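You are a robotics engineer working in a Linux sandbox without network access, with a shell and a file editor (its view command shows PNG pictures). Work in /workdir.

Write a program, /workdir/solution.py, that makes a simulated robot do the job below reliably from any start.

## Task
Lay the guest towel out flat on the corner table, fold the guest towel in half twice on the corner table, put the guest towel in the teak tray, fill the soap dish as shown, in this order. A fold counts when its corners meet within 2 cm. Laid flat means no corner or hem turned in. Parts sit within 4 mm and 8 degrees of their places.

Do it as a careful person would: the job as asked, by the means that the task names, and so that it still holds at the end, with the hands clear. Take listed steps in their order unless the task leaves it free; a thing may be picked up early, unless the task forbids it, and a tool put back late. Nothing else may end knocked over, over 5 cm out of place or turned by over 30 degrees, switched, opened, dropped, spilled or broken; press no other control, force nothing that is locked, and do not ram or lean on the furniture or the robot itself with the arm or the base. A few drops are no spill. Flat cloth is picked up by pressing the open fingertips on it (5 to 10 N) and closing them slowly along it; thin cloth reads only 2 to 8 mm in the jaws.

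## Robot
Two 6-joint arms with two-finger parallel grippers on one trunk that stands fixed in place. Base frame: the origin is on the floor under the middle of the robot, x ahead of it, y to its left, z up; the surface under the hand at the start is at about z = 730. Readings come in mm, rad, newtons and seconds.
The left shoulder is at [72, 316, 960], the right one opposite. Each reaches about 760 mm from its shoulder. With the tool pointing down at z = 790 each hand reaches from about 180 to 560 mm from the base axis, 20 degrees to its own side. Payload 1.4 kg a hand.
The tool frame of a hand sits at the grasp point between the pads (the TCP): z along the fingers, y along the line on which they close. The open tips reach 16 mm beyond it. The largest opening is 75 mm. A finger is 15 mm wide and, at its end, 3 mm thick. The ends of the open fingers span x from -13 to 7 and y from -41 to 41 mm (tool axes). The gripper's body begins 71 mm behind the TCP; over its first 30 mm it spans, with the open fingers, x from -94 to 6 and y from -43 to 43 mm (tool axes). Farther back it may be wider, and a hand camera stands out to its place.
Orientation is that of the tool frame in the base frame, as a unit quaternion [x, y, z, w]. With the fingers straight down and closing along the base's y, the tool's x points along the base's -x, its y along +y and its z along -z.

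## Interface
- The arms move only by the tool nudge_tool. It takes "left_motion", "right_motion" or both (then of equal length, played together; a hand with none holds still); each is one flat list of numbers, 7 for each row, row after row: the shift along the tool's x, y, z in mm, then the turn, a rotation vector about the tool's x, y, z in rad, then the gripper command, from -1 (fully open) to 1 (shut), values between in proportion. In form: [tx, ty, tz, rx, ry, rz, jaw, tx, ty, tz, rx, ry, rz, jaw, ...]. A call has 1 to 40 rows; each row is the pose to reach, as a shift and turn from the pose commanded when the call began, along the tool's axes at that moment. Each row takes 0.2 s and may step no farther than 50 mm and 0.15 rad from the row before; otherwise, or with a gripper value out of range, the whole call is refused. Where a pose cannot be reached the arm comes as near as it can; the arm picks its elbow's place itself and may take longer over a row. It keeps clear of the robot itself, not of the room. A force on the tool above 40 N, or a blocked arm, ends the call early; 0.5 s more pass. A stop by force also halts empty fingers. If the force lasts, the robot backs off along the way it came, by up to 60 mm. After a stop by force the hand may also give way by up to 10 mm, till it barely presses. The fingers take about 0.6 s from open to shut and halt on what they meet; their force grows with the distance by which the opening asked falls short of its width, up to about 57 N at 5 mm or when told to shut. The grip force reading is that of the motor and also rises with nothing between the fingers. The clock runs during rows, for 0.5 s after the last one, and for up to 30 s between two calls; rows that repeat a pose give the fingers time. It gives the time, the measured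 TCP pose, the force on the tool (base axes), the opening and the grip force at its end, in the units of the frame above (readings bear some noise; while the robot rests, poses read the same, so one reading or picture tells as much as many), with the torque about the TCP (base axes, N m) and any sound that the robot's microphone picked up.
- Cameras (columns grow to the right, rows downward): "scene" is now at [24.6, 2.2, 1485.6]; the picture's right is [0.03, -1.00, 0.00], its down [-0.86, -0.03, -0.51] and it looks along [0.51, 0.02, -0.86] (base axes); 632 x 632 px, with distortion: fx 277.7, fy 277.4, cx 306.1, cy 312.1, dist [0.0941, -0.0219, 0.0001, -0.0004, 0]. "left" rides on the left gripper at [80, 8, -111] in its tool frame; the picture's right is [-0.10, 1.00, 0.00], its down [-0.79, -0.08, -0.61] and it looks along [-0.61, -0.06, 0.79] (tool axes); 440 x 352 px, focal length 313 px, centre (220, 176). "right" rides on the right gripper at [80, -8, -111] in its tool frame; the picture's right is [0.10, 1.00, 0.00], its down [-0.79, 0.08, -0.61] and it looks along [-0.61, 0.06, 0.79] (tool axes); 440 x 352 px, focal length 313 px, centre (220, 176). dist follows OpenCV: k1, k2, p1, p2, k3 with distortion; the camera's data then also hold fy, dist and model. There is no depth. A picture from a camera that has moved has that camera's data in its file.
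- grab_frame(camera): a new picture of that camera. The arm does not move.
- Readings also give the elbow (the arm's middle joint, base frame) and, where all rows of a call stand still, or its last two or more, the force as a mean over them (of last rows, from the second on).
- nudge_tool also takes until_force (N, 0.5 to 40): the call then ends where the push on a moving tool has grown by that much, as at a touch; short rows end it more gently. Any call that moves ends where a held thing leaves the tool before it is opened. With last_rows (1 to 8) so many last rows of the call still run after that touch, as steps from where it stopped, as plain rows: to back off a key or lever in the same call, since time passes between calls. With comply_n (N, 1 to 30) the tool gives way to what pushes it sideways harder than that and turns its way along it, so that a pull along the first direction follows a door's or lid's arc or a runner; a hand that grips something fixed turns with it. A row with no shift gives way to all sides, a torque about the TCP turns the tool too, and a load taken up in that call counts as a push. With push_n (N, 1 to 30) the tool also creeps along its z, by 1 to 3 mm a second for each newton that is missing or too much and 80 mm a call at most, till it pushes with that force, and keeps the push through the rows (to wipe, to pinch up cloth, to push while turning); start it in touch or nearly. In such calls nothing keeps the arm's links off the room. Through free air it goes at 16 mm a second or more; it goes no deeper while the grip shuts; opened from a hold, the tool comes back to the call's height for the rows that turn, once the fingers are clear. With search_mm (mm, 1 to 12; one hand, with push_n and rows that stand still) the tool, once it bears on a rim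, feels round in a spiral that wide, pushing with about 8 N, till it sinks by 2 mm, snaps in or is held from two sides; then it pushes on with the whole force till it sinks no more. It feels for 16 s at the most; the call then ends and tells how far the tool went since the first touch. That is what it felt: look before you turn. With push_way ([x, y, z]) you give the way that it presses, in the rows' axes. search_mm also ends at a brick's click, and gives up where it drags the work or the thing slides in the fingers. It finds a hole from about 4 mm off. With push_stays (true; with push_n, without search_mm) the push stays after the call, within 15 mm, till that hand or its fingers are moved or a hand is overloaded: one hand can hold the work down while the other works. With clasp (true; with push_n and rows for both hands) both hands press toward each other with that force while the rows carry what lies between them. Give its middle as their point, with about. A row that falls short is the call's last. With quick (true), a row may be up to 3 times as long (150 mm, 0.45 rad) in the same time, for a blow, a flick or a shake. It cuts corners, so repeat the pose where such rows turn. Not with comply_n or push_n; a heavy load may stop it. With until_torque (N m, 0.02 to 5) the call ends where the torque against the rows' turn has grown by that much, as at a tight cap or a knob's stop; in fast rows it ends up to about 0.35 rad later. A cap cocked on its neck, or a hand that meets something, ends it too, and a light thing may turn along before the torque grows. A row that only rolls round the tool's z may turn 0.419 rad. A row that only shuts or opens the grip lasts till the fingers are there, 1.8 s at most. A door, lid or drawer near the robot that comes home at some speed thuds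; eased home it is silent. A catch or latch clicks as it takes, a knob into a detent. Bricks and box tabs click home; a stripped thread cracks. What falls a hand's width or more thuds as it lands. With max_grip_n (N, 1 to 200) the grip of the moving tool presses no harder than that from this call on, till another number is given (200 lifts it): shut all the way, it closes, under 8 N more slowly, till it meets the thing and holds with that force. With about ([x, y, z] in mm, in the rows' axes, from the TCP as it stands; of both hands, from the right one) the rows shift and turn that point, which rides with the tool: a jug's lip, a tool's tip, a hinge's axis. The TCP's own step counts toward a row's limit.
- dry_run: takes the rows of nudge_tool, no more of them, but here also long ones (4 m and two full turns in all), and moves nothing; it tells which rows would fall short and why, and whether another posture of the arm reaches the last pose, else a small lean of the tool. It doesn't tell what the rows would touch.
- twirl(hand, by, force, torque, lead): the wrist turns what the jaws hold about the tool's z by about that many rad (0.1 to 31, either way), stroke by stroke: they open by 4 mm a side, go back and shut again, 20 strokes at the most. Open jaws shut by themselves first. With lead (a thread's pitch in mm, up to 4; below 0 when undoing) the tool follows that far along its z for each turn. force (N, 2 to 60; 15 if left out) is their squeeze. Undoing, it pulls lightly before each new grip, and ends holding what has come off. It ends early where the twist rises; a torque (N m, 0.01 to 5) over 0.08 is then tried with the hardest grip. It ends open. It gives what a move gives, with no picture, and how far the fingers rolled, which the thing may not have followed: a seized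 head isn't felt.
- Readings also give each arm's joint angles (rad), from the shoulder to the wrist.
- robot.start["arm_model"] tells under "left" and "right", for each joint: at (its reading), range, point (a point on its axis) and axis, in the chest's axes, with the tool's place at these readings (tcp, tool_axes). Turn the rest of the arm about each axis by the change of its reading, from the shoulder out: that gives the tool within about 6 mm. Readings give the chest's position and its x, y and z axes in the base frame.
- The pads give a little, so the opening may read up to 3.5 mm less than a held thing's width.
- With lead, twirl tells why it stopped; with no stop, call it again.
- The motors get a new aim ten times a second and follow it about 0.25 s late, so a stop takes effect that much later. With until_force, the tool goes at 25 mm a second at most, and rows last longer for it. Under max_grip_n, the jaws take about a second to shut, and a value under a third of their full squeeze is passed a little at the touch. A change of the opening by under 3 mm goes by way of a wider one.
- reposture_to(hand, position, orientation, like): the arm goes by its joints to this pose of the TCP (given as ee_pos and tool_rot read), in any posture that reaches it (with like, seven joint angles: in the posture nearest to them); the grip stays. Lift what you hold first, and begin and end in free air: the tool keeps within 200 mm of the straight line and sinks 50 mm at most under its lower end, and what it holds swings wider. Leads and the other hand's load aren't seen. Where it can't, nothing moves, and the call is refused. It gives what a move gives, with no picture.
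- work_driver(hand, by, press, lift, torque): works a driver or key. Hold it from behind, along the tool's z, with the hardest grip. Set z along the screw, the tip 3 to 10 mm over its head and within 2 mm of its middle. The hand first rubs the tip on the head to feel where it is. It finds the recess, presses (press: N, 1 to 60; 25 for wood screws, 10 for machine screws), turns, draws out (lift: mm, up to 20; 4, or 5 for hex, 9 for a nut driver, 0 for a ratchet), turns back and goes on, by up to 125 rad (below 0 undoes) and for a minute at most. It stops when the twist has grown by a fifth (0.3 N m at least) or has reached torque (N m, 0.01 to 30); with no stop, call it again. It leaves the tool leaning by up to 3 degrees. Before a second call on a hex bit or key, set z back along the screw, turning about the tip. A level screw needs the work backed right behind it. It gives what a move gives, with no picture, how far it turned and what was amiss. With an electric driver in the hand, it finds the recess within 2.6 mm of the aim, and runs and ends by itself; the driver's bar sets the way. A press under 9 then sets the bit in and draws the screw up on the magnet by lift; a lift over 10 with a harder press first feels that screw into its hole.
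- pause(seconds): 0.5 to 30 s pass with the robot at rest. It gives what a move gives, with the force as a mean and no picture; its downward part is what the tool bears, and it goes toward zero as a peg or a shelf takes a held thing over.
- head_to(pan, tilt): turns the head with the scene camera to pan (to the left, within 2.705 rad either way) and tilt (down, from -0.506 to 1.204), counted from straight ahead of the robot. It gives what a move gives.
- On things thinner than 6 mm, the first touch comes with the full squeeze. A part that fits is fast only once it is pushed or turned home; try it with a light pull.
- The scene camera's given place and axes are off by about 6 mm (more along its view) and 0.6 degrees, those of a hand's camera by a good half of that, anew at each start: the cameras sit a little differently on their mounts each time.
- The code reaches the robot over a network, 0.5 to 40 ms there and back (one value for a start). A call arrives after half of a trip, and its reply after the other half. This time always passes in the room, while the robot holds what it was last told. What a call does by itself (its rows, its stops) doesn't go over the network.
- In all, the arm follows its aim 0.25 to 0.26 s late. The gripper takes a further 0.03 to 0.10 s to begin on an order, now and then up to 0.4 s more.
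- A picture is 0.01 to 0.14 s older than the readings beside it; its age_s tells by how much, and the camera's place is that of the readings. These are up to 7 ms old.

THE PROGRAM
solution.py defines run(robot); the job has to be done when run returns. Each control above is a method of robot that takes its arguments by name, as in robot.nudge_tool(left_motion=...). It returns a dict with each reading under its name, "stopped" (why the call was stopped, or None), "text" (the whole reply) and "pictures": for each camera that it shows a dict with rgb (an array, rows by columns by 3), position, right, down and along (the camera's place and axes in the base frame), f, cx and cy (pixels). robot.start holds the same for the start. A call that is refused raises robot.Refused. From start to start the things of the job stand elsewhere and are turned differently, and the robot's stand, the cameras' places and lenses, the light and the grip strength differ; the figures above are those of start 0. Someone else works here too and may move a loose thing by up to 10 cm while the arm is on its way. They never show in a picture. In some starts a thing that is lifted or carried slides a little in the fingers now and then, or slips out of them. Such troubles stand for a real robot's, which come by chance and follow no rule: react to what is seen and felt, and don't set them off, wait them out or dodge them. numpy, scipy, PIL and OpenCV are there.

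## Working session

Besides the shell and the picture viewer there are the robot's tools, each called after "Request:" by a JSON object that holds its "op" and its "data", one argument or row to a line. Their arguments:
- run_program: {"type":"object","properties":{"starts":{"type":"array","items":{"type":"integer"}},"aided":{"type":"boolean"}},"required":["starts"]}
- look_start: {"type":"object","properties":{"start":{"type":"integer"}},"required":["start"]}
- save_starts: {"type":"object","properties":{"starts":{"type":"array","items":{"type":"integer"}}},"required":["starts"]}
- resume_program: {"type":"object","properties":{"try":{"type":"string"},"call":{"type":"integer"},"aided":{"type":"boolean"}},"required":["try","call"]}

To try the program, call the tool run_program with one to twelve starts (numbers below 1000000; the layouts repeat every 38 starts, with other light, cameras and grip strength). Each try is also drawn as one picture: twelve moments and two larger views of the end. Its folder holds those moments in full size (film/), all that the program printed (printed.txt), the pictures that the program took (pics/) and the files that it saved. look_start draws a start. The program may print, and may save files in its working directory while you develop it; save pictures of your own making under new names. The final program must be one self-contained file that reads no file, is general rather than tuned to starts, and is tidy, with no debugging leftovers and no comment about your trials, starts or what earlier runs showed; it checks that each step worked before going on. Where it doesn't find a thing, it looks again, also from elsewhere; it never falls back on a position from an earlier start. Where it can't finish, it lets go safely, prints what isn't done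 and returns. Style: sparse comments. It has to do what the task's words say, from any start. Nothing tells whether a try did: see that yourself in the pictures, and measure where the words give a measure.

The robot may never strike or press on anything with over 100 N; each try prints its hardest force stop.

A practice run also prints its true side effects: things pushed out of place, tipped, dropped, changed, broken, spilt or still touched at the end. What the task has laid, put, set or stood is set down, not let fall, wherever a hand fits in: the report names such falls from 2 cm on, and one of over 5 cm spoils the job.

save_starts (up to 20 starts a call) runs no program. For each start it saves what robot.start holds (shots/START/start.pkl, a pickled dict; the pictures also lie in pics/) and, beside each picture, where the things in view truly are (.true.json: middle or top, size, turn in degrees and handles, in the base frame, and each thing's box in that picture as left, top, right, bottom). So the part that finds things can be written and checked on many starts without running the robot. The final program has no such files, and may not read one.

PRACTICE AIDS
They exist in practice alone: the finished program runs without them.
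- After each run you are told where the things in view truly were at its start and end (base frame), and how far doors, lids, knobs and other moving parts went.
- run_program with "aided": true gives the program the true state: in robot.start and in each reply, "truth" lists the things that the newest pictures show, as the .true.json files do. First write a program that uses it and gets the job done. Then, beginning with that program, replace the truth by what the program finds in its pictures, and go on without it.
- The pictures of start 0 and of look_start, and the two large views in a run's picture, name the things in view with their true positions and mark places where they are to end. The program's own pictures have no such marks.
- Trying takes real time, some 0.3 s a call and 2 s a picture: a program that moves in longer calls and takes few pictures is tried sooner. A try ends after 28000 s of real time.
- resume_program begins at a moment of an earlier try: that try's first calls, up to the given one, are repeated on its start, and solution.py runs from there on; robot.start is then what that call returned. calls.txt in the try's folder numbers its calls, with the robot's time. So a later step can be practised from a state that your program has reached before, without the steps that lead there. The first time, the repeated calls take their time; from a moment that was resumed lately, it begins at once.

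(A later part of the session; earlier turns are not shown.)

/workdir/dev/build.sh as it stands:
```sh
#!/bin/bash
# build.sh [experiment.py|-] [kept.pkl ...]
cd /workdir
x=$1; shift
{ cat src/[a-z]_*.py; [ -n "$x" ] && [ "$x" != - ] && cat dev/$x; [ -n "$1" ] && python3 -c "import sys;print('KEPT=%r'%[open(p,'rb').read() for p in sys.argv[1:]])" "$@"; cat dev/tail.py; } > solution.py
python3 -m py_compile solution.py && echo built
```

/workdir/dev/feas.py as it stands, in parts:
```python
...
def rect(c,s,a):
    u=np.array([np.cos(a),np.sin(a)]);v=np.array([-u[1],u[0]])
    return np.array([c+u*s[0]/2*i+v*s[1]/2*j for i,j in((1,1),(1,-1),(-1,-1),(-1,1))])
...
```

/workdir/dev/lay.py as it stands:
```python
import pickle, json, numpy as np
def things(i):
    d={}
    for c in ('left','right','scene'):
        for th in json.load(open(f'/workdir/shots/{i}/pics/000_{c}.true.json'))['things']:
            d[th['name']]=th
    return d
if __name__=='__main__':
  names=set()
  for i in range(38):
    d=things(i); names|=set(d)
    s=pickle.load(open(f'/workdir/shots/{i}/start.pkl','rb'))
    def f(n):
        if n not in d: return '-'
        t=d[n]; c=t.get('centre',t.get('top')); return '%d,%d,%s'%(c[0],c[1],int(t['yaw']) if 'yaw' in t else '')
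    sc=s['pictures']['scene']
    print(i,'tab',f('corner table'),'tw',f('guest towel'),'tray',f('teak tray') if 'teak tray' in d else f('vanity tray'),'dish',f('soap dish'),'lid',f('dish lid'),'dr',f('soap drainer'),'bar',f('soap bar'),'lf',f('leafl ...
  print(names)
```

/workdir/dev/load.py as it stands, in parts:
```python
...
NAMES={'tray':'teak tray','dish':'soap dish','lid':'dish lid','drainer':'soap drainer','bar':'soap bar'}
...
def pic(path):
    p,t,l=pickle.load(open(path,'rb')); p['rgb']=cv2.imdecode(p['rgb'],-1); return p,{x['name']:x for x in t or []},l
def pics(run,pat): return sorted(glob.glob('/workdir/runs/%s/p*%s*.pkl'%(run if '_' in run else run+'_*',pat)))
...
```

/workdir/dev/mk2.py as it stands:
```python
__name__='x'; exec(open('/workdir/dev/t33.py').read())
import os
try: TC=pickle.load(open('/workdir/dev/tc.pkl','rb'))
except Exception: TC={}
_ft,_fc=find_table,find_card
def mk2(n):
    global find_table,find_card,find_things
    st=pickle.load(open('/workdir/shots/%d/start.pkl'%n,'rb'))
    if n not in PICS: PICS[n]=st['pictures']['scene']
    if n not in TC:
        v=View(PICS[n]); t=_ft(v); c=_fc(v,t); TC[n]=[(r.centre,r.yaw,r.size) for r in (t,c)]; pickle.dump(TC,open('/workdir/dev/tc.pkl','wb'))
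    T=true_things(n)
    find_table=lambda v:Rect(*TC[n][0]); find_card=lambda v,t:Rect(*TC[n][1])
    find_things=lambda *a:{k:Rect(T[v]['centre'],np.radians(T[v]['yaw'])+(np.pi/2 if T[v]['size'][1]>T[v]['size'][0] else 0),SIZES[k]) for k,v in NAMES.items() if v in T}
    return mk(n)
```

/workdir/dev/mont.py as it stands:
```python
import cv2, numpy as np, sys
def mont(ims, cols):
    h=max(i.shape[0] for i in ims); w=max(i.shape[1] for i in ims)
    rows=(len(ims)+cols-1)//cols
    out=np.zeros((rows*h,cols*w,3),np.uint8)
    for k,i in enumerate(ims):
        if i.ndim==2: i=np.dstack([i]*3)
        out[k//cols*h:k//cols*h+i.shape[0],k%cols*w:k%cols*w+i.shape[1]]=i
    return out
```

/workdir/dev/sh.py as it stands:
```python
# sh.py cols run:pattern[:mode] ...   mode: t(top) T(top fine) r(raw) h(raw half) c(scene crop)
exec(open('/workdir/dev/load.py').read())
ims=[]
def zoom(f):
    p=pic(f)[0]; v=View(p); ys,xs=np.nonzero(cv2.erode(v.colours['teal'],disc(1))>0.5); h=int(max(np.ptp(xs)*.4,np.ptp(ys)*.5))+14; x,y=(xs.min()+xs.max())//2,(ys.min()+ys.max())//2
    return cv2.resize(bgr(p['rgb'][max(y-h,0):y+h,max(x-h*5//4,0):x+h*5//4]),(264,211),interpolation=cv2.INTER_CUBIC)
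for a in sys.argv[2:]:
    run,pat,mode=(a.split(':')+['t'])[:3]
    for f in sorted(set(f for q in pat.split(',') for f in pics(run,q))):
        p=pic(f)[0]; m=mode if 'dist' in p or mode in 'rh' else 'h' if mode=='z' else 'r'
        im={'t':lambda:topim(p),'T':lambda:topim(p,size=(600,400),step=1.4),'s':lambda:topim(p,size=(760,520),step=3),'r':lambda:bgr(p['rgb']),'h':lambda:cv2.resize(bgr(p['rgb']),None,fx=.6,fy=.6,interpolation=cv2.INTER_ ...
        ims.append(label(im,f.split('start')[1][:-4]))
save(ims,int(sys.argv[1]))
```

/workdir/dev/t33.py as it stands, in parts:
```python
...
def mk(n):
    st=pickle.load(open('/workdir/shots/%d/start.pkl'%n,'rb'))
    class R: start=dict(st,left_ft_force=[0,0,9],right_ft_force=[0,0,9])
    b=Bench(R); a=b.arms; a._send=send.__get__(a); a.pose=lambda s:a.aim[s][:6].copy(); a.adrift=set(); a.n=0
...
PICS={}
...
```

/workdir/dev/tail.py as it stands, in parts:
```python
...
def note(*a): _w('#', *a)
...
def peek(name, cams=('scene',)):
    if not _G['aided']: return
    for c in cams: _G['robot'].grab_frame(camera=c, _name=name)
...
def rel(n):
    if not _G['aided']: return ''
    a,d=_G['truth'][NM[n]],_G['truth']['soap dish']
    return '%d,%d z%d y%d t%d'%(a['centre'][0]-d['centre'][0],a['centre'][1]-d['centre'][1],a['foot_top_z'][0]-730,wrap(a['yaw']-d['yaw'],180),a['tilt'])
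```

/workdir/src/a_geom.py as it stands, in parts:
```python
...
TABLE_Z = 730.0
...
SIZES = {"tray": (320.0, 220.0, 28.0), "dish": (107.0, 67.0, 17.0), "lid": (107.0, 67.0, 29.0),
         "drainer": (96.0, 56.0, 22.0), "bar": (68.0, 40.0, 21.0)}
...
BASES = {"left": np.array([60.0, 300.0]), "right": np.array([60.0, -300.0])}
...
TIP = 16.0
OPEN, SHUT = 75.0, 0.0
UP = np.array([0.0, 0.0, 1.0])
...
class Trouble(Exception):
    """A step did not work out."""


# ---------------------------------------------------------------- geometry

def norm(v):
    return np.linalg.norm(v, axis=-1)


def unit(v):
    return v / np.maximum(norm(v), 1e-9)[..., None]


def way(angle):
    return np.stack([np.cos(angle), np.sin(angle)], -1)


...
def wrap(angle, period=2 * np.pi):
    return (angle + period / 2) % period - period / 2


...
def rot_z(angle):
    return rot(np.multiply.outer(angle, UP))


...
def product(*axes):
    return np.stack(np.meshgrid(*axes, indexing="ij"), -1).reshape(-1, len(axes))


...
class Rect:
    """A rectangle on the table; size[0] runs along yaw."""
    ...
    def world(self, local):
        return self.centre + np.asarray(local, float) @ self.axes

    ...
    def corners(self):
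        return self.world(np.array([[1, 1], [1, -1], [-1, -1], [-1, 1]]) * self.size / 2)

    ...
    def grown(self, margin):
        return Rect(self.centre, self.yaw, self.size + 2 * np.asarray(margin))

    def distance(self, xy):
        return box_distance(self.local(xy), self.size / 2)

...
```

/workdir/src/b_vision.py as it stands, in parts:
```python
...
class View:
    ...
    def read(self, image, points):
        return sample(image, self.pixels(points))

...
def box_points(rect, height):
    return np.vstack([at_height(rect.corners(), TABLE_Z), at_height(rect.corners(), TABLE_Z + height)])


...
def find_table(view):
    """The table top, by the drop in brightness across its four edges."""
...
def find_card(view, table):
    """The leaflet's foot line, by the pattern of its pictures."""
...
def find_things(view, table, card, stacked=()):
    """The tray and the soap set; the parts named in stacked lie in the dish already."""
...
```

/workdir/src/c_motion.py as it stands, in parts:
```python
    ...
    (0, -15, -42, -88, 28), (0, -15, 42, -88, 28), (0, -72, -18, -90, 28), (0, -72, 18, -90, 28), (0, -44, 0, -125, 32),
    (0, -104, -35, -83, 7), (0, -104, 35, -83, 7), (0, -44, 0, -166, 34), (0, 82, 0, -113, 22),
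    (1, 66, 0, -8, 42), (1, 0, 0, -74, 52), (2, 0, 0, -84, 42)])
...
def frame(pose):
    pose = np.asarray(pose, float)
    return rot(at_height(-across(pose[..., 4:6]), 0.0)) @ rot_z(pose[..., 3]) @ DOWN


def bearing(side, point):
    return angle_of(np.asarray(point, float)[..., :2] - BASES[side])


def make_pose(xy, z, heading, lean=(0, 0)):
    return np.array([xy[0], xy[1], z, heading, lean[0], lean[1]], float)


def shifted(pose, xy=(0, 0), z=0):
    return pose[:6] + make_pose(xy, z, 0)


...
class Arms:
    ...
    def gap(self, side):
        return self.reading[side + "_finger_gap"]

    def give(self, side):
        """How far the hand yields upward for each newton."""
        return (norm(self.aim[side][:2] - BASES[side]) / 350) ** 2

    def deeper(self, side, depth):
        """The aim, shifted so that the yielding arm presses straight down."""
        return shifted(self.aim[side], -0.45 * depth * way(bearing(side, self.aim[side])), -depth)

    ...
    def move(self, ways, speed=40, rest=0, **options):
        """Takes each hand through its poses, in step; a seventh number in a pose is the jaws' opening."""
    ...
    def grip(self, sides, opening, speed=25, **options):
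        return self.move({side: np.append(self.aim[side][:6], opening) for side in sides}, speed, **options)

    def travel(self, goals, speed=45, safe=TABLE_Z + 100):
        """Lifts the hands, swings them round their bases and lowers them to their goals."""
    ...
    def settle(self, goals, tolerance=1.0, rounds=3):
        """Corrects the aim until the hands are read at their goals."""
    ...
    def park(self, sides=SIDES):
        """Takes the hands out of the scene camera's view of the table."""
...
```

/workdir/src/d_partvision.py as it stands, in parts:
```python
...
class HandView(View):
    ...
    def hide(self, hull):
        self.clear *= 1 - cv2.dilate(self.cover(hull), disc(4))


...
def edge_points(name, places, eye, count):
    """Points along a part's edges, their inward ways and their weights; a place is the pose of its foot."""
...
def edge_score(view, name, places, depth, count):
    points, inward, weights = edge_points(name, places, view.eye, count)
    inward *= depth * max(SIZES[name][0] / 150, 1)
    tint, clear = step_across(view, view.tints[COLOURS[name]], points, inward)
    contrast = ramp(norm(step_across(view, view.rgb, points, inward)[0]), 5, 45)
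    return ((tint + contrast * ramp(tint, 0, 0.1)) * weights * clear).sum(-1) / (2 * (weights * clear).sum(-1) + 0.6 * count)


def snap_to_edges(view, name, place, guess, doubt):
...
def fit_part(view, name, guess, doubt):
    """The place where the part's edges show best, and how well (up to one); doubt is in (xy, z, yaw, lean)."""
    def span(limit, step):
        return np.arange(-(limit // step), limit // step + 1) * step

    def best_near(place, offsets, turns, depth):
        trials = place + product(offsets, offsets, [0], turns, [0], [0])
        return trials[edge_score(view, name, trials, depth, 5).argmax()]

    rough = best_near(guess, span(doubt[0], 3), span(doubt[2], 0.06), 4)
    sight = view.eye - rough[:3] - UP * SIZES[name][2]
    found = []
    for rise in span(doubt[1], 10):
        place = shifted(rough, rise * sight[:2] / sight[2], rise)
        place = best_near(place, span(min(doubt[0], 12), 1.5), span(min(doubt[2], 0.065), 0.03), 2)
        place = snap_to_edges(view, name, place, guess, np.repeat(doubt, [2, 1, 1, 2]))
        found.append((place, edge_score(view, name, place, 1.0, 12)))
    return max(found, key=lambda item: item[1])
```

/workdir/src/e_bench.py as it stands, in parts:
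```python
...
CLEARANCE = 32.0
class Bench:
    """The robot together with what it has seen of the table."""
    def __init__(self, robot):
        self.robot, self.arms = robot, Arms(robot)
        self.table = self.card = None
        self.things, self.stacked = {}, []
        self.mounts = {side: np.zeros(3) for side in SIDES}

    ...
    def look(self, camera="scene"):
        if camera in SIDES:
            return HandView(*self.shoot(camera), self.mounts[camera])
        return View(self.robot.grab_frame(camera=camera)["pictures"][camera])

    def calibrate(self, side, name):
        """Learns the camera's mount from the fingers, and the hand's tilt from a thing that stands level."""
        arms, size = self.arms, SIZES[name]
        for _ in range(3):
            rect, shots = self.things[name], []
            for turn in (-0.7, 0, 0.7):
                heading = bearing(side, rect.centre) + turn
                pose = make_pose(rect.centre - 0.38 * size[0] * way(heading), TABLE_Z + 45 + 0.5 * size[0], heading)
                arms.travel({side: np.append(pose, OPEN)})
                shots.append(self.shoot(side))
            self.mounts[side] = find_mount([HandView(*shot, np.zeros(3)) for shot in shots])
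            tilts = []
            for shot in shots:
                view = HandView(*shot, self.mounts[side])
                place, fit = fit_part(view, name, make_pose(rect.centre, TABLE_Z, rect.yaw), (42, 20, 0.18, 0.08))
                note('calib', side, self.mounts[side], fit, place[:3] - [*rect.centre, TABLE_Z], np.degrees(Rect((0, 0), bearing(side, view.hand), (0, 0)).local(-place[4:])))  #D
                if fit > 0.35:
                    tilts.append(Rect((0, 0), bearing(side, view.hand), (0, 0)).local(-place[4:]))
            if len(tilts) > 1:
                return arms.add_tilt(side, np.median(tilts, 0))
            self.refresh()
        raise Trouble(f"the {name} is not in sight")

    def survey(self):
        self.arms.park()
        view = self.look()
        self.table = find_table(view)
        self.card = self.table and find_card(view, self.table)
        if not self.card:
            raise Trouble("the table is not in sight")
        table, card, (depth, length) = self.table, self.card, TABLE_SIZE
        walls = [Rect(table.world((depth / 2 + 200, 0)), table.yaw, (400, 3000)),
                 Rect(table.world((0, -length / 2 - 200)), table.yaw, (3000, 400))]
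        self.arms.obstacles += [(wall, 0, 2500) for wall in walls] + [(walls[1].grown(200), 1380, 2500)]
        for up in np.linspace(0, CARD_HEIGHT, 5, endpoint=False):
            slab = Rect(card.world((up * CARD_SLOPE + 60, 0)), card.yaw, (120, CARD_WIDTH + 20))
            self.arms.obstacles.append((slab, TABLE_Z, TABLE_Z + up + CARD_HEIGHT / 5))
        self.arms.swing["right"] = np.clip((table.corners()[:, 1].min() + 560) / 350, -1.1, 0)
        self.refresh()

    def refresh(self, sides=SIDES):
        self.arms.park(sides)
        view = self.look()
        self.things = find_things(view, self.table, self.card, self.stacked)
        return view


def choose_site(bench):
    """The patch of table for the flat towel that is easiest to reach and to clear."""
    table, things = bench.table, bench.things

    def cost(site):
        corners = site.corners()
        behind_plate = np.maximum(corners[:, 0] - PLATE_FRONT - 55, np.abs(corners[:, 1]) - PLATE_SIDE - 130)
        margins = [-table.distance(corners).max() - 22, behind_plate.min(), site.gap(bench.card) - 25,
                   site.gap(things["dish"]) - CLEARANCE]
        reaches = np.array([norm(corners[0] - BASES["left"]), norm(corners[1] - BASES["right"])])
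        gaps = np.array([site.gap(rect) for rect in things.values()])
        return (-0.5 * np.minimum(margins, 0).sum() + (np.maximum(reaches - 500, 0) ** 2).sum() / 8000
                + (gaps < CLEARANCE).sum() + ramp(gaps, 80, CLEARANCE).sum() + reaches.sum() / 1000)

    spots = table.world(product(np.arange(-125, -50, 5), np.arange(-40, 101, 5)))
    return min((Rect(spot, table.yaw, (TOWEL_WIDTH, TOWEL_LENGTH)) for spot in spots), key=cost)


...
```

View /workdir/shots/14/pics/000_scene.png

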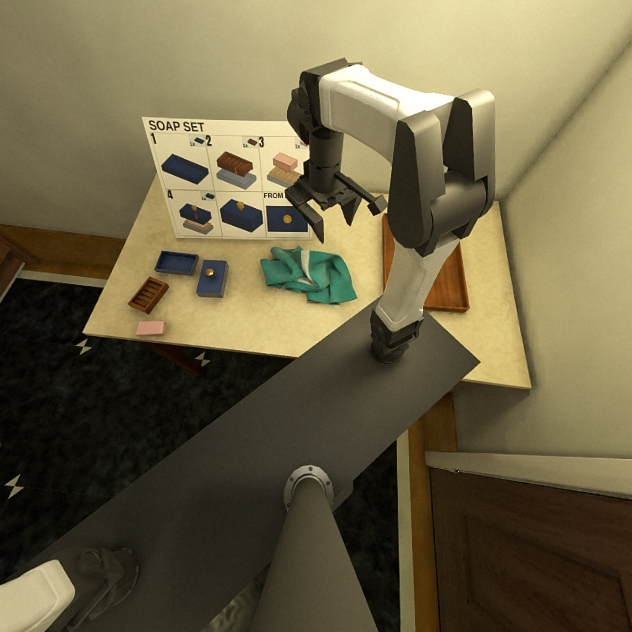

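```bash
cd /workdir; for n in 25 16; do grep -E '^# (grip|locate|again|held|dish|down|searched)' runs/064_start$n/log.txt | sed -E 's/ +/ /g; s/\[ /[/g' | cut -c3-130; echo; done
```

```text
grip drainer 0.16 0.0 -0.0
locate dish [-15.3 -0.1 -3.1] [-0.1 0.6 0.2] 0.78
locate drainer [-15.5 4.4 -4. ] [0. -0.1 -0.3] 0.73
again [-1.2 -1. 0.8] 0.83
held [0.5 0.3 1.6] [0.2 -0.9 0.9] 0.63
held [1.1 1.7 -5.2] [-0.1 0.4 4.6] 0.8
dish [-0.9 -0. 0. ] 0.45 miss [-2.9 -1.8 -2.3] [0.3 -0. -0.1] true 3,-1 z28 y0 t4
held [-0.2 0. 0. ] [0. -0.1 4.8] 0.8
dish [-1.1 1.1 0. ] 0.63 miss [0.4 1.1 0.3] [-0.1 0.1 0.1] true 0,-3 z25 y0 t4
held [-0.4 0.1 -0. ] [-0.1 0.3 4.3] 0.81
dish [-1.1 1.3 0.2] 0.64 miss [0.1 0.7 0.3] [0. -0.2 -0.1] true 0,-2 z24 y0 t4
down [0.1 0.2 2.7] true 1,-1 z5 y0 t4
grip bar 0.16 0.0 -0.0
locate dish [-16.5 -0.2 -3.1] [0.1 0.5 0. ] 0.6
locate bar [-12.7 1. 1.2] [-2.2 -0.3 0.5] 0.74
again [0.2 -1.1 0.2] 0.74
held [-0.3 0.2 -0.2] [-0.3 -0.2 0.5] 0.8
held [0.8 1.2 0.5] [0. 0.1 0.6] 0.55
dish [-0.6 0. 0.1] 0.72 miss [-1.9 -1. -7.4] [0.4 -0.1 -0.3] true 3,-1 z50 y0 t1
held [-0.1 -0.5 0.4] [-0.1 -0.2 -0.4] 0.71
dish [-0.9 1.1 0.2] 0.76 miss [0.4 2. 0.8] [-0.2 0.1 0.3] true 0,-2 z42 y1 t1
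held [0.1 0.4 0.1] [-0. -0.2 -0.3] 0.79
dish [-0.9 0.1 0.2] 0.71 miss [-0.1 -1.9 -0.6] [-0.2 0.1 -0.1] true 1,0 z43 y1 t1
held [-0.2 0.3 -0.1] [0.2 -0.4 -0.4] 0.76
dish [-0. 0.2 0.4] 0.74 miss [0.4 -0. -0.1] [-0.2 -0.1 0.2] true 0,0 z43 y0 t1
down [0.9 1.5 -0.3] true 2,0 z19 y0 t1
grip lid 0.08 45.0 -0.0
locate dish [-16. -4. 2.2] [1. 0.4 -0. ] 0.53
locate lid [-14.8 -2. -1. ] [2.4 0.8 0.2] 0.71
again [-0.9 3.5 -0.5] 0.77
held [1.6 0. 3.9] [0.4 0.3 -0.6] 0.77
held [-0.8 0.4 0. ] [0. -1.3 -0.9] 0.69
dish [0. 0. 0.] 0.0 miss [0.5 0.6 -4.2] [-0.4 0. 0.2] true 1,0 z43 y0 t2

grip drainer 0.16 0.0 -0.0
locate dish [-14.2 -6.3 0.5] [2.9 1.6 1.2] 0.61
locate drainer [-9.6 -5.1 -1. ] [2.9 0.7 0.7] 0.66
again [0.1 -1.3 0.5] 0.66
held [0.8 -0.2 4.1] [-0.2 -0.3 0.3] 0.71
held [0.4 -0.4 -0.2] [0.1 1. -0.9] 0.63
dish [-1.1 0.4 0. ] 0.61 miss [-2.4 -0.4 -7.9] [0. -0.3 0.1] true 3,2 z36 y0 t1
held [-0.3 -1.3 -0.2] [-0.2 0.4 -0.2] 0.62
dish [-1.4 0.2 0. ] 0.6 miss [-0.2 1.3 0.4] [0.2 0. -0. ] true 1,1 z28 y0 t1
held [-0. 0.2 -0. ] [-0. 0.5 -0.1] 0.61
dish [-1.5 1.2 0. ] 0.59 miss [-0.5 1.2 -0.5] [0.2 -0. -0.1] true 1,1 z29 y0 t1
held [-0. -0.3 -0.4] [0. 0.4 -0.2] 0.61
dish [-1.8 1.7 0. ] 0.59 miss [-0. 0.9 0.1] [0.3 0. -0. ] true 1,1 z29 y0 t1
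down [0.1 -0.6 6.1] true 1,1 z12 y0 t1
searched [0.3 -3.9 2.7] true 0,0 z8 y-1 t3
grip bar 1.03 0.0 -0.3
locate dish [-14.6 -6.9 -1.3] [3.6 1. 0.6] 0.37
locate bar [-13.1 -0.5 -0.9] [2.9 -0.1 1.4] 0.81
again [-1.9 -0.8 1.2] 0.72
held [0.1 -0.3 -1. ] [0. 0.6 1.8] 0.72
held [-0.2 0.2 0.5] [-0.5 0.4 2.4] 0.53
dish [-1.5 -1. 0.8] 0.46 miss [11.2 11.2 15.4] [-0. -0.1 0.4] true -11,-15 z27 y0 t1
held [-0.1 0.7 0.7] [0.6 0.6 2.6] 0.75
dish [-1. 3.5 0.1] 0.48 miss [0.2 2.4 0.3] [0.1 0.2 0. ] true 0,-2 z41 y0 t1
held [0.6 -0.2 0.3] [-0.3 1. 2.1] 0.67
dish [-0.8 2.4 0.1] 0.48 miss [-1.3 -1. -1.4] [0. -0.5 -0.1] true 1,1 z42 y0 t1
held [-0.9 3.5 0.7] [0.2 -0.4 1.2] 0.45
dish [-0.4 1.9 0.1] 0.46 miss [2.7 -3.5 2.1] [0.6 -0. 0. ] true -2,0 z38 y0 t0
held [-0.1 -3.3 -1. ] [-0. -1.3 2.9] 0.8
dish [-0.7 1.7 0.1] 0.52 miss [0. 3.3 1. ] [-0.3 0.2 -0. ] true 1,-3 z40 y1 t0
held [0.3 3.2 0.6] [-0.5 -0.2 1.3] 0.5
dish [-0.4 1.9 0.1] 0.5 miss [0.1 -3.6 -0. ] [0.5 -0.1 -0.2] true 1,0 z41 y0 t0
down [4.1 1.6 9. ] true 5,-1 z26 y1 t1
searched [3.8 2.3 6.7] true 7,-1 z23 y2 t8
grip lid 1.74 112.5 0.7
locate dish [-36.2 -5. -9.7] [6.6 0. -0.1] 0.12
```

```bash
cd /workdir; for n in 25 16; do grep -B3 -E '^# (down)' runs/064_start$n/log.txt | grep -v '^# [hd][ei]' | sed -E 's/ +/ /g; s/\[ /[/g' | cut -c1-130; done; cat runs/064_start16/log.txt | grep -oE 'F \[[^]]*\]' | awk '{gsub(/[][]/," "); print $4}' | sort -n | uniq -c | tr '\n' ';'; cat runs/064_start16/printed.txt; ls runs/064_start16 | grep -v pkl
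```

```text
37 t51 l n7 [431.1 422.5 764.3] [90 0 4] F [0 0 3] g 54.7
# down [0.1 0.2 2.7] true 1,-1 z5 y0 t4
--
70 t93 l n7 [432.8 423.8 770.4] [90 0 4] F [-1 0 2] g 39.4
# down [0.9 1.5 -0.3] true 2,0 z19 y0 t1
39 t57 l n7 [530.8 473. 764.3] [-87 -2 -1] F [0 0 4] g 54.9
# down [0.1 -0.6 6.1] true 1,1 z12 y0 t1
--
84 t120 l n1 [532.6 465.3 796.9] [-87 -3 16] F [0 0 0] g 39.4
85 t121 l n1 [532.3 464.8 796.7] [-87 -3 16] F [-3 -1 0] g 39.4
86 t123 l n8 [536.1 466.8 780.6] [-87 -2 17] F [0 0 3] g 39.4
# down [4.1 1.6 9. ] true 5,-1 z26 y1 t1
      3 -2;     17 -1;     24 0;     12 1;      3 2;      1 3;      1 4;      1 5;      2 8;      1 9;drainer -1,-1 z5 y0 t4
bar -3,-1 z19 y0 t0
<run_path>.Trouble: the dish is not where it was
calls 95 sim 153.2 real 257
calls.txt
film
film.png
log.txt
pics
printed.txt
solution.py
```

```bash
cd /workdir; python3 dev/sh.py 3 064_start25:after,028,032:r 064_start16:after:r
```

```text
(no output)
```

View /workdir/v/s.png

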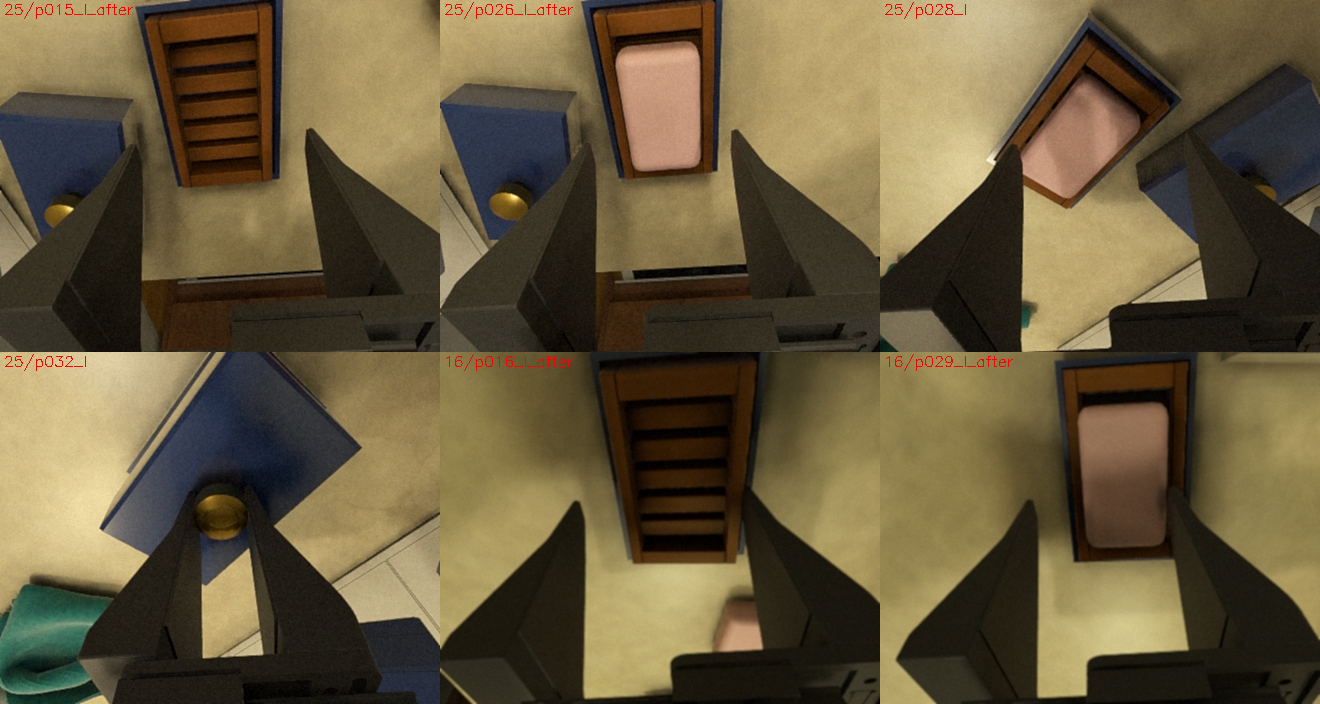

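```bash
cd /workdir/dev; python3 - <<'E'
exec(open('load.py').read())
for r in ('064_start25','064_start16'):
    for f in pics(r,'free')+pics(r,'after'):
        t=pic(f)[1]
        print(f[-17:],*['%s %s t%s y%s %s'%(n,t[NAMES[n]]['centre'],t[NAMES[n]]['tilt'],t[NAMES[n]]['yaw'],t[NAMES[n]]['foot_top_z']) for n in ('dish','drainer','bar') if NAMES[n] in t])
print(t['soap dish']); print(true_things(25)['dish lid'])
E
sed -n '/^37 t51/,/^41 /p' ../runs/064_start25/log.txt; sed -n '/^39 t57/,/^44 /p' ../runs/064_start16/log.txt | cut -c1-300
```

```text
5/p014_l_free.pkl dish [432.0, 420.0, 738.0] t0 y-90.0 [730.0, 747.0] drainer [433.0, 419.0, 746.0] t0 y90.0 [735.0, 757.0] bar [294.0, 379.0, 740.0] t0 y132.0 [730.0, 751.0]
5/p025_l_free.pkl dish [432.0, 420.0, 738.0] t0 y-90.0 [730.0, 747.0] drainer [431.0, 419.0, 746.0] t0 y90.0 [735.0, 757.0] bar [432.0, 421.0, 759.0] t0 y-90.0 [749.0, 770.0]
/p015_l_after.pkl dish [432.0, 420.0, 738.0] t0 y-90.0 [730.0, 747.0] drainer [433.0, 419.0, 746.0] t0 y90.0 [735.0, 757.0] bar [294.0, 379.0, 740.0] t0 y132.0 [730.0, 751.0]
/p026_l_after.pkl dish [432.0, 420.0, 738.0] t0 y-90.0 [730.0, 747.0] drainer [431.0, 419.0, 746.0] t0 y90.0 [735.0, 757.0] bar [432.0, 421.0, 759.0] t0 y-90.0 [749.0, 770.0]
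6/p015_l_free.pkl dish [533.0, 471.0, 738.0] t0 y-90.0 [730.0, 747.0] drainer [533.0, 471.0, 746.0] t0 y90.0 [735.0, 757.0] bar [575.0, 323.0, 740.0] t0 y-100.0 [730.0, 751.0]
6/p028_l_free.pkl dish [532.0, 471.0, 738.0] t0 y-90.0 [730.0, 747.0] drainer [531.0, 471.0, 749.0] t7 y90.0 [735.0, 763.0] bar [528.0, 469.0, 762.0] t7 y-91.0 [749.0, 775.0]
/p016_l_after.pkl dish [532.0, 471.0, 738.0] t0 y-90.0 [730.0, 747.0] drainer [531.0, 470.0, 748.0] t4 y90.0 [735.0, 760.0] bar [575.0, 323.0, 740.0] t0 y-100.0 [730.0, 751.0]
/p029_l_after.pkl dish [530.0, 470.0, 738.0] t0 y-91.0 [730.0, 747.0] drainer [529.0, 471.0, 746.0] t0 y89.0 [735.0, 757.0] bar [527.0, 469.0, 759.0] t0 y-91.0 [749.0, 770.0]
{'name': 'soap dish', 'centre': [530.0, 470.0, 738.0], 'size': [107.0, 67.0, 17.0], 'yaw': -91.0, 'tilt': 0, 'foot_top_z': [730.0, 747.0]}
{'name': 'dish lid', 'centre': [526.0, 464.0, 756.0], 'size': [107.0, 67.0, 53.0], 'yaw': -100.0, 'tilt': 0, 'foot_top_z': [730.0, 783.0], 'box': [169, 264, 208, 288]}
37 t51  l n7 [431.1 422.5 764.3] [90  0  4] F [0 0 3] g 54.7
# down [0.1 0.2 2.7] true 1,-1 z5 y0 t4
38 t52  l n4 [431.8 422.9 763.6] [90  0  4] F [-1  0  1] g 74.6
39 pic p014_l_free
40 t53  l n3 [430.1 422.2 801.4] [90  0  4] F [ 6  2 -2] g 74.6
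41 pic p015_l_after
39 t57  l n7 [530.8 473.  764.3] [-87  -2  -1] F [0 0 4] g 54.9
# down [ 0.1 -0.6  6.1] true 1,1 z12 y0 t1
40 t74  l n3 [531.  469.7 760.9] [-87   0   1] F [0 1 9] g 54.9 !! None ['the left tool went since the first touch: [-0.1, -0.3, 1.3]']
# searched [ 0.3 -3.9  2.7] true 0,0 z8 y-1 t3
41 t76  l n4 [538.4 470.5 762.4] [-88   2   2] F [-1 -1  8] g 74.5
42 pic p015_l_free
43 t77  l n3 [519.3 461.7 771.3] [-87  -2  -1] F [ 0 -1 -2] g 74.7
44 pic p016_l_after
```

```bash
cd /workdir; cat > src/f_parts.py <<'E'
# ---------------------------------------------------------------- the soap set

SEATS = {"drainer": 5.0, "bar": 19.0, "lid": 17.0}
GRIP_HEIGHTS = {"drainer": 11.0, "bar": 9.0, "lid": 36.0}
GRIP_WIDTHS = {"drainer": 56.0, "bar": 40.0, "lid": 20.0}
TOPS = {"tray": 40.0, "dish": 40.0, "lid": 53.0, "drainer": 22.0, "bar": 21.0}
HOVER = 24.0


def place_of(rect):
    return make_pose(rect.centre, TABLE_Z, rect.yaw)


def vantage(view, name, place):
    """A short shift of the hand that brings both long and short edges of a thing into sight."""
    shifts = product(*[np.arange(-90, 91, 15)] * 2, [0], [0], [0], [0])
    points, _, weights = edge_points(name, place - shifts, view.eye, 10)
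    shown = (view.read(view.clear, points) * weights).reshape(-1, 2, 2, 20).sum((1, 3))
    return shifts, np.minimum(shown, 6).prod(1) - norm(shifts) / 12


class Part:
    """One part of the soap set, moved by the left hand; a place is the pose of a thing's foot."""

    def __init__(self, bench, name):
        self.bench, self.arms, self.name = bench, bench.arms, name
        self.opening = min(GRIP_WIDTHS[name] + 22, OPEN)
        self.offset, self.turn, self.lean = np.zeros(3), 0.0, 0.0

    def hand_at(self, place, above=0):
        heading = place[3] + self.turn
        pose = make_pose(place, place[2] + above, heading, self.lean * way(heading))
        pose[:3] += rot_z(heading) @ self.offset
        pose[3] = bearing("left", pose) + wrap(heading - bearing("left", pose))
        return pose

    def choose_grip(self, *places):
        """Finds a grip that suits all places; gives them, each turned the way round that it is to be met, and the cost."""
        options = []
        for turn, lean in product(np.arange(8 if self.name == "lid" else 1) * np.pi / 8, np.arange(-0.5, 0.71, 0.05)):
            self.turn, self.lean = turn, lean
            self.offset = np.array([0, 0, GRIP_HEIGHTS[self.name] + 7]) - (TIP - 7) * np.array([np.sin(lean), 0, -np.cos(lean)])
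            cost, chosen = abs(lean) + 0.1 * abs(turn - np.pi / 2) * (self.name == "lid"), []
            for place in places:
                ways = [place, place + make_pose((0, 0), 0, np.pi)]
                slack = np.min([self.arms.slack("left", [self.hand_at(one, above) for one in ways]) for above in (-5, 45)], 0)
                cost += 0.02 * max(15 - slack.max(), 0) + 0.08 * max(3 - slack.max(), 0)
                chosen.append(ways[slack.argmax()])
            options.append((cost, turn, lean, self.offset, chosen))
        cost, self.turn, self.lean, self.offset, chosen = min(options, key=lambda option: option[0])
        note('grip', self.name, cost, np.degrees(self.turn), self.lean)  #D
        return *chosen, cost

    def view_of(self, place):
        """Looks at a place from the posture in which it is to be met."""
        pose = self.hand_at(place, 10 - GRIP_HEIGHTS[self.name])
        pose[:3] += frame(pose) @ (15, 0, -60)
        self.arms.travel({"left": np.append(pose, OPEN)})
        return self.bench.look("left")

    def locate(self, view, name, place, doubt=(42, 20, 0.25, 0.02)):
        """Finds a thing in the hand's own reckoning."""
        found, fit = fit_part(view, name, place, doubt)
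        note('locate', name, found[:3] - place[:3], np.degrees(found[3:] - place[3:]), fit)  #D
        if fit < 0.28:
            raise Trouble(f"the {name} is not where it was")
        return found

    def is_held(self):
        return self.arms.aim["left"][6] == SHUT and abs(self.arms.gap("left") - GRIP_WIDTHS[self.name]) < 12

    def look_past(self):
        """Notes where the part is in the fingers, and gives the view of what lies round it."""
        if not self.is_held():
            raise Trouble(f"the {self.name} is not in the fingers")
        view, size = self.bench.look("left"), SIZES[self.name]
        hand = view.hand
        guess = np.append(hand[:3] - rot_z(hand[3]) @ self.offset, [hand[3] - self.turn, 0, 0])
        place = self.locate(view, self.name, guess, (12, 1, 0.13, 0.05))
        if norm(place[4:]) > 0.16:
            raise Trouble(f"the {self.name} has tipped in the fingers")
        self.offset, self.turn = rot_z(-hand[3]) @ (hand - place)[:3], hand[3] - place[3]
        view.hide(box_points(Rect(place, place[3], size), size[2]) + UP * (place[2] - TABLE_Z))
        return view

    def pick(self, place):
        arms = self.arms
        arms.move({"left": self.hand_at(place, HOVER + 4)}, speed=20, rest=1)
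        place = self.locate(self.bench.look("left"), self.name, place, (9, 4, 0.07, 0.02))
        arms.grip(["left"], self.opening)
        for above in (HOVER - 4, HOVER - 14, 0):
            arms.settle({"left": self.hand_at(place, above)}, 1.5, 1 + (above == 0))
        arms.grip(["left"], SHUT, speed=OPEN, rest=3, max_grip_n=30)
        self.offset[2] = arms.pose("left")[2] - place[2]
        arms.move({"left": shifted(arms.aim["left"], z=40)}, speed=12, rest=1)
        self.look_past()

    def carry(self, place):
        """Takes the part over a place, no higher than the things on its way call for."""
        path = np.linspace(self.arms.aim["left"][:2], place[:2], 12)
        tops = [TOPS[name] for name, rect in self.bench.things.items() if name != self.name and rect.distance(path).min() < 100]
        goal = self.hand_at(place, max(tops, default=12) + 18)
        self.arms.travel({"left": goal}, speed=20, safe=goal[2])

    def lower(self, seat):
        """Lowers the part until it bears; gives how far it stays above its seat."""
        arms, limit = self.arms, 16
        for _ in range(16):
            miss = seat - arms.pose("left")
            height, miss[2] = -miss[2], -5
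            arms.move({"left": arms.aim["left"][:6] + np.clip(miss, -6, 6) * [1, 1, 1, 0.5, 0, 0]})
            above, force = arms.pose("left")[2] - seat[2], arms.reading["left_ft_force"][2]
            if height - above > 3.5:
                limit = force + 4
            if force > limit or above < -12:
                break
        note('down', arms.pose('left')[:2] - seat[:2], above, 'true', peek('down', ['left']) or rel(self.name))  #D
        return above

    def let_go(self):
        arms = self.arms
        arms.move({"left": arms.deeper("left", -max(arms.reading["left_ft_force"][2] - 1, 0) * arms.give("left"))})
        arms.grip(["left"], self.opening, speed=OPEN, rest=2, max_grip_n=200)
        arms.move({"left": shifted(arms.aim["left"], z=50)}, speed=15)

    def free_spot(self):
        """The nearest place with room all round at which the part is easy to take again."""
        bench, here = self.bench, self.arms.aim["left"]
        others = [rect for name, rect in bench.things.items() if name != self.name] + [bench.card.grown(30)] + bench.reserved
        spots = [Rect(bench.table.world(spot[:2]), bench.table.yaw + spot[2] - self.turn, SIZES[self.name])
                 for spot in product(np.arange(-240, 150, 25), np.arange(0, 520, 25), [-np.pi / 2, 0, np.pi / 2])]
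        slacks = self.arms.slack("left", [self.hand_at(place_of(spot), -10) for spot in spots])

        def cost(spot, slack):
            margins = [spot.gap(other) - 50 for other in others]
            margins += [-3 * (bench.table.distance(spot.corners()).max() + 30), 3 * (slack - 8),
                        0.5 * (spot.centre[0] - 290), 0.5 * (470 - norm(spot.centre - BASES["left"]))]
            return norm(spot.centre - here[:2]) + (np.minimum(margins, 0) ** 2).sum()

        return place_of(spots[np.argmin(list(map(cost, spots, slacks)))])

    def put_down(self):
        """Empties the hand on a free spot."""
        if self.is_held():
            spot = self.free_spot()
            self.carry(spot)
            self.lower(self.hand_at(spot))
        self.let_go()
        self.bench.refresh()

    def set_aside(self):
        start, _ = self.choose_grip(place_of(self.bench.find(self.name)))
        self.pick(self.locate(self.view_of(start), self.name, start))
        self.put_down()

    def confirm_dish(self, dish):
        """Makes sure that the dish still stands under the held part, which may hide it."""
        arms, view, over = self.arms, self.look_past(), self.arms.aim["left"][:6]
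        shifts, merits = vantage(view, "dish", dish)
        shift = shifts[np.argmax(merits + np.minimum(arms.slack("left", over + shifts), 0))]
        note('vantage', shift[:2], merits.max())  #D
        if shift.any():
            arms.move({"left": [shifted(over, z=12), shifted(over + shift, z=12)]}, speed=15, rest=1)
            view = self.look_past()
            arms.move({"left": shifted(over, z=12)}, speed=15)
        return self.locate(view, "dish", dish, (12, 0.5, 0.07, 0.01))

    def line_up(self, dish):
        """Brings the held part right over the dish; gives the hand's pose once it is seated."""
        for _ in range(4):
            self.arms.settle({"left": self.hand_at(dish, SEATS[self.name] + HOVER)}, 0.8, 4)
            view = self.look_past()
            seen, fit = fit_part(view, "dish", dish, (6, 0.5, 0.03, 0.01))
            note('dish', seen[:3] - dish[:3], fit, 'true', rel(self.name))  #D
            dish = seen if fit > 0.35 else dish
            seat = self.hand_at(dish, SEATS[self.name])
            note('miss', (seat - view.hand)[:2], np.degrees(seat - view.hand)[3])  #D
            if norm(seat[:2] - view.hand[:2]) < 1.3:
                break
        return seat

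    def check_seat(self, dish):
        """Looks whether the part sits in its place, and takes it up again if not."""
        view, seat = self.view_of(shifted(dish, z=SEATS[self.name])), shifted(dish, z=SEATS[self.name])
        found = self.locate(view, self.name, seat, (42, 10, 0.25, 0.2))
        if self.name != "lid":
            seat = shifted(fit_part(view, "dish", dish, (24, 2, 0.07, 0.02))[0], z=SEATS[self.name])
        off = found - seat
        note('SEAT', off[:3], np.degrees(off[3:]), 'true', rel(self.name))  #D
        if norm(off[:2]) > 6 or off[2] > 6 or abs(off[3]) > 0.1 or norm(off[4:]) > 0.07:
            self.pick(found)
            raise Trouble(f"the {self.name} does not sit in its place")

    def stack(self):
        """Puts the part into or on to the dish."""
        bench = self.bench
        if self.name not in bench.things:
            return self.check_seat(self.choose_grip(place_of(bench.find("dish")))[0])
        for last in (False, True):
            start, dish, cost = self.choose_grip(place_of(bench.find(self.name)), place_of(bench.find("dish")))
            if cost < 0.45 or last:
                break
            self.set_aside()
        dish = self.locate(self.view_of(dish), "dish", dish)
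        self.pick(self.locate(self.view_of(start), self.name, start))
        self.carry(dish)
        dish = self.confirm_dish(dish)
        for dither in (0, 0, 1.5, -1.5, 0):
            seat = self.line_up(dish)
            if self.lower(shifted(seat, dither * way(seat[3]))) < 5.5:
                break
        self.let_go()
        self.check_seat(dish)


def fill_dish(bench):
    bench.reserved = []
    for name in SEATS:
        part = Part(bench, name)
        bench.refresh()
        persist(part.stack, part.put_down, 5)
        bench.stacked.append(name)
        print(name, rel(name))  #D


E
python3 - <<'E'
s=open('src/a_geom.py').read()
s=s.replace('''    """A step did not work out."""
''','''    """A step did not work out."""


def persist(work, recover, tries):
    for left in reversed(range(tries)):
        try:
            return work()
        except Trouble as trouble:  #D
            note('TROUBLE', trouble); print('!', str(trouble)[4:28]); recover()  #D
            if not left: raise  #D
        except Trouble:
            recover()
            if not left:
                raise
''')
open('src/a_geom.py','w').write(s)
s=open('src/c_motion.py').read()
s=s.replace("(0, -104, -35, -83, 7), (0, -104, 35, -83, 7)","(0, -104, -35, -83, 12), (0, -104, 35, -83, 12)")
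open('src/c_motion.py','w').write(s)
s=open('src/d_partvision.py').read()
old=s[s.index("    found = []\n    for rise in span"):]
s=s.replace(old,'''    starts = [best_near(shifted(rough, rise * sight[:2] / sight[2], rise), span(min(doubt[0], 12), 1.5),
                        span(min(doubt[2], 0.065), 0.03), 2) for rise in span(doubt[1], 10)]
    places = [snap_to_edges(view, name, start, guess, np.repeat(doubt, [2, 1, 1, 2])) for start in starts + [guess]]
    fits = edge_score(view, name, places, 1.0, 12)
    return places[fits.argmax()], fits.max()


''')
open('src/d_partvision.py','w').write(s)
s=open('src/e_bench.py').read()
s=s.replace("self.things, self.stacked = {}, []","self.things, self.stacked, self.reserved = {}, [], []")
s=s.replace('''    def calibrate(self''','''    def views(self):
        """Pictures of the table: first as the head stands, then with it turned to either side."""
        pan, tilt = self.robot.start["head pan, tilt"]
        self.arms.park()
        yield self.look()
        for turn in (0.35, -0.35):
            self.robot.head_to(pan=pan + turn, tilt=tilt)
            view = self.look()
            self.robot.head_to(pan=pan, tilt=tilt)
            yield view

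    def find(self, name):
        if name not in self.things:
            raise Trouble(f"the {name} is not in sight")
        return self.things[name]

    def calibrate(self''')
s=s.replace("rect, shots = self.things[name], []","rect, shots = self.find(name), []")
s=s.replace('''        self.arms.park()
        view = self.look()
        self.table = find_table(view)
        self.card = self.table and find_card(view, self.table)
        if not self.card:
            raise''','''        for view in self.views():
            self.table = find_table(view)
            self.card = self.table and find_card(view, self.table)
            if self.card:
                break
        else:
            raise''')
old=s[s.index("    def refresh(self"):s.index("def choose_site")]
s=s.replace(old,'''    def refresh(self):
        """Parks the hands and finds the things anew."""
        self.things = {}
        for view in self.views():
            self.things = max(self.things, find_things(view, self.table, self.card, self.stacked), key=len)
            if len(self.things) + len(self.stacked) == len(SIZES):
                break


''')
open('src/e_bench.py','w').write(s)
E
cat > dev/x27.py <<'E'
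def experiment(robot):
    b=Bench(robot); b.survey(); b.calibrate('left','dish'); fill_dish(b); b.arms.park()
E
cd dev; cat > t36.py <<'E'
exec(open('mk2.py').read())
for n in range(38):
    if n not in PICS and not all(v in true_things(n) for v in list(NAMES.values())[1:]): continue
    b=mk2(n); t=time.time()
    if 'dish' not in b.things: continue
    site=choose_site(b); b.reserved=[site]; o=[]
    for name in SEATS:
        if site.gap(b.things[name])<CLEARANCE:
            p=Part(b,name); s,c=p.choose_grip(place_of(b.things[name])); b.arms.aim['left']=np.append(p.hand_at(s,40),0); q=p.free_spot(); r=b.things[name]=Rect(q,q[3],SIZES[name])
            o.append('%s %d,%d site%d oth%d edge%d'%(name,*q[:2],site.gap(r),min(r.gap(x) for k,x in b.things.items() if k!=name),-b.table.distance(r.corners()).max()))
    if o: print(n,'%.0fs'%(time.time()-t),' | '.join(o))
E
python3 t36.py
```

```text
Traceback (most recent call last):
  File "/workdir/dev/t36.py", line 4, in <module>
    b=mk2(n); t=time.time()
  File "<string>", line 15, in mk2
  File "<string>", line 20, in mk
  File "/workdir/src/e_bench.py", line 79, in survey
    self.refresh()
    ~~~~~~~~~~~~^^
  File "/workdir/src/e_bench.py", line 84, in refresh
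    for view in self.views():
                ~~~~~~~~~~^^
  File "/workdir/src/e_bench.py", line 30, in views
    self.robot.head_to(pan=pan + turn, tilt=tilt)
    ^^^^^^^^^^^^^^^^^^
AttributeError: type object 'R' has no attribute 'head_to'
```

```bash
cd /workdir/dev; sed -i 's/    class R: start=dict(st,left_ft_force=\[0,0,9\],right_ft_force=\[0,0,9\])/    class R: start=dict(st,left_ft_force=[0,0,9],right_ft_force=[0,0,9]); head_to=lambda **k:0/' t33.py; python3 t36.py
```

```text
0 1s bar 385,355 site44 oth49 edge95
1 1s bar 357,486 site254 oth54 edge45
3 1s drainer 288,389 site61 oth62 edge32
4 2s drainer 314,123 site56 oth50 edge31 | bar 365,223 site164 oth49 edge95
5 2s bar 426,388 site235 oth44 edge45 | lid 551,363 site168 oth19 edge28
6 2s drainer 381,335 site56 oth68 edge32 | bar 407,435 site164 oth51 edge71
7 1s bar 350,280 site30 oth53 edge71
10 1s drainer 285,234 site61 oth57 edge32
11 1s drainer 309,316 site87 oth60 edge101 | bar 307,416 site214 oth31 edge45
12 1s drainer 293,171 site57 oth57 edge32
20 1s bar 296,254 site50 oth68 edge71 | lid 496,404 site158 oth9 edge28
21 1s bar 385,148 site44 oth48 edge221
22 1s lid 394,530 site256 oth22 edge31
23 1s drainer 367,509 site166 oth47 edge76 | lid 516,359 site31 oth23 edge201
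27 1s drainer 294,241 site61 oth47 edge56
29 1s bar 329,184 site55 oth52 edge59
30 1s bar 364,237 site55 oth64 edge110
31 1s lid 508,102 site152 oth17 edge27
34 1s bar 325,263 site46 oth52 edge135
36 1s bar 334,442 site254 oth57 edge45
```

```bash
cd /workdir; python3 - <<'E'
s=open('src/f_parts.py').read()
s=s.replace("[bench.card.grown(30)]","[bench.card]")
s=s.replace("product(np.arange(-240, 150, 25), np.arange(0, 520, 25),","product(np.arange(-260, 150, 20), np.arange(0, 540, 20),")
s=s.replace("[-3 * (bench.table.distance(spot.corners()).max() + 30), 3 * (slack - 8),","[-2 * (bench.table.distance(spot.corners()).max() + 20), 3 * (slack - 5),")
s=s.replace("+ (np.minimum(margins, 0) ** 2).sum()","- (np.minimum(margins, 0) ** 3).sum() / 20")
s=s.replace("        return place_of(spots[np.argmin(list(map(cost, spots, slacks)))])","        return shifted(place_of(spots[np.argmin(list(map(cost, spots, slacks)))]), self.skew)")
s=s.replace("np.zeros(3), 0.0, 0.0\n","np.zeros(3), 0.0, 0.0\n        self.skew = np.zeros(2)\n")
s=s.replace('''    def carry(self, place):''','''    def fetch(self, place):
        found = self.locate(self.view_of(place), self.name, place)
        self.skew = found[:2] - place[:2]
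        self.pick(found)

    def carry(self, place):''')
s=s.replace("self.pick(self.locate(self.view_of(start), self.name, start))","self.fetch(start)")
open('src/f_parts.py','w').write(s)
E
cd dev; python3 t36.py | grep -E 'lid|site[0-3][0-9] '; cd ..; dev/build.sh x27.py
```

```text
5 3s bar 421,388 site235 oth44 edge45 | lid 561,368 site173 oth30 edge23
20 2s bar 326,269 site51 oth52 edge115 | lid 526,409 site164 oth34 edge23
22 2s lid 463,550 site276 oth42 edge11
23 2s drainer 376,404 site61 oth43 edge86 | lid 357,564 site216 oth57 edge31
31 3s lid 513,107 site157 oth23 edge22
built
```

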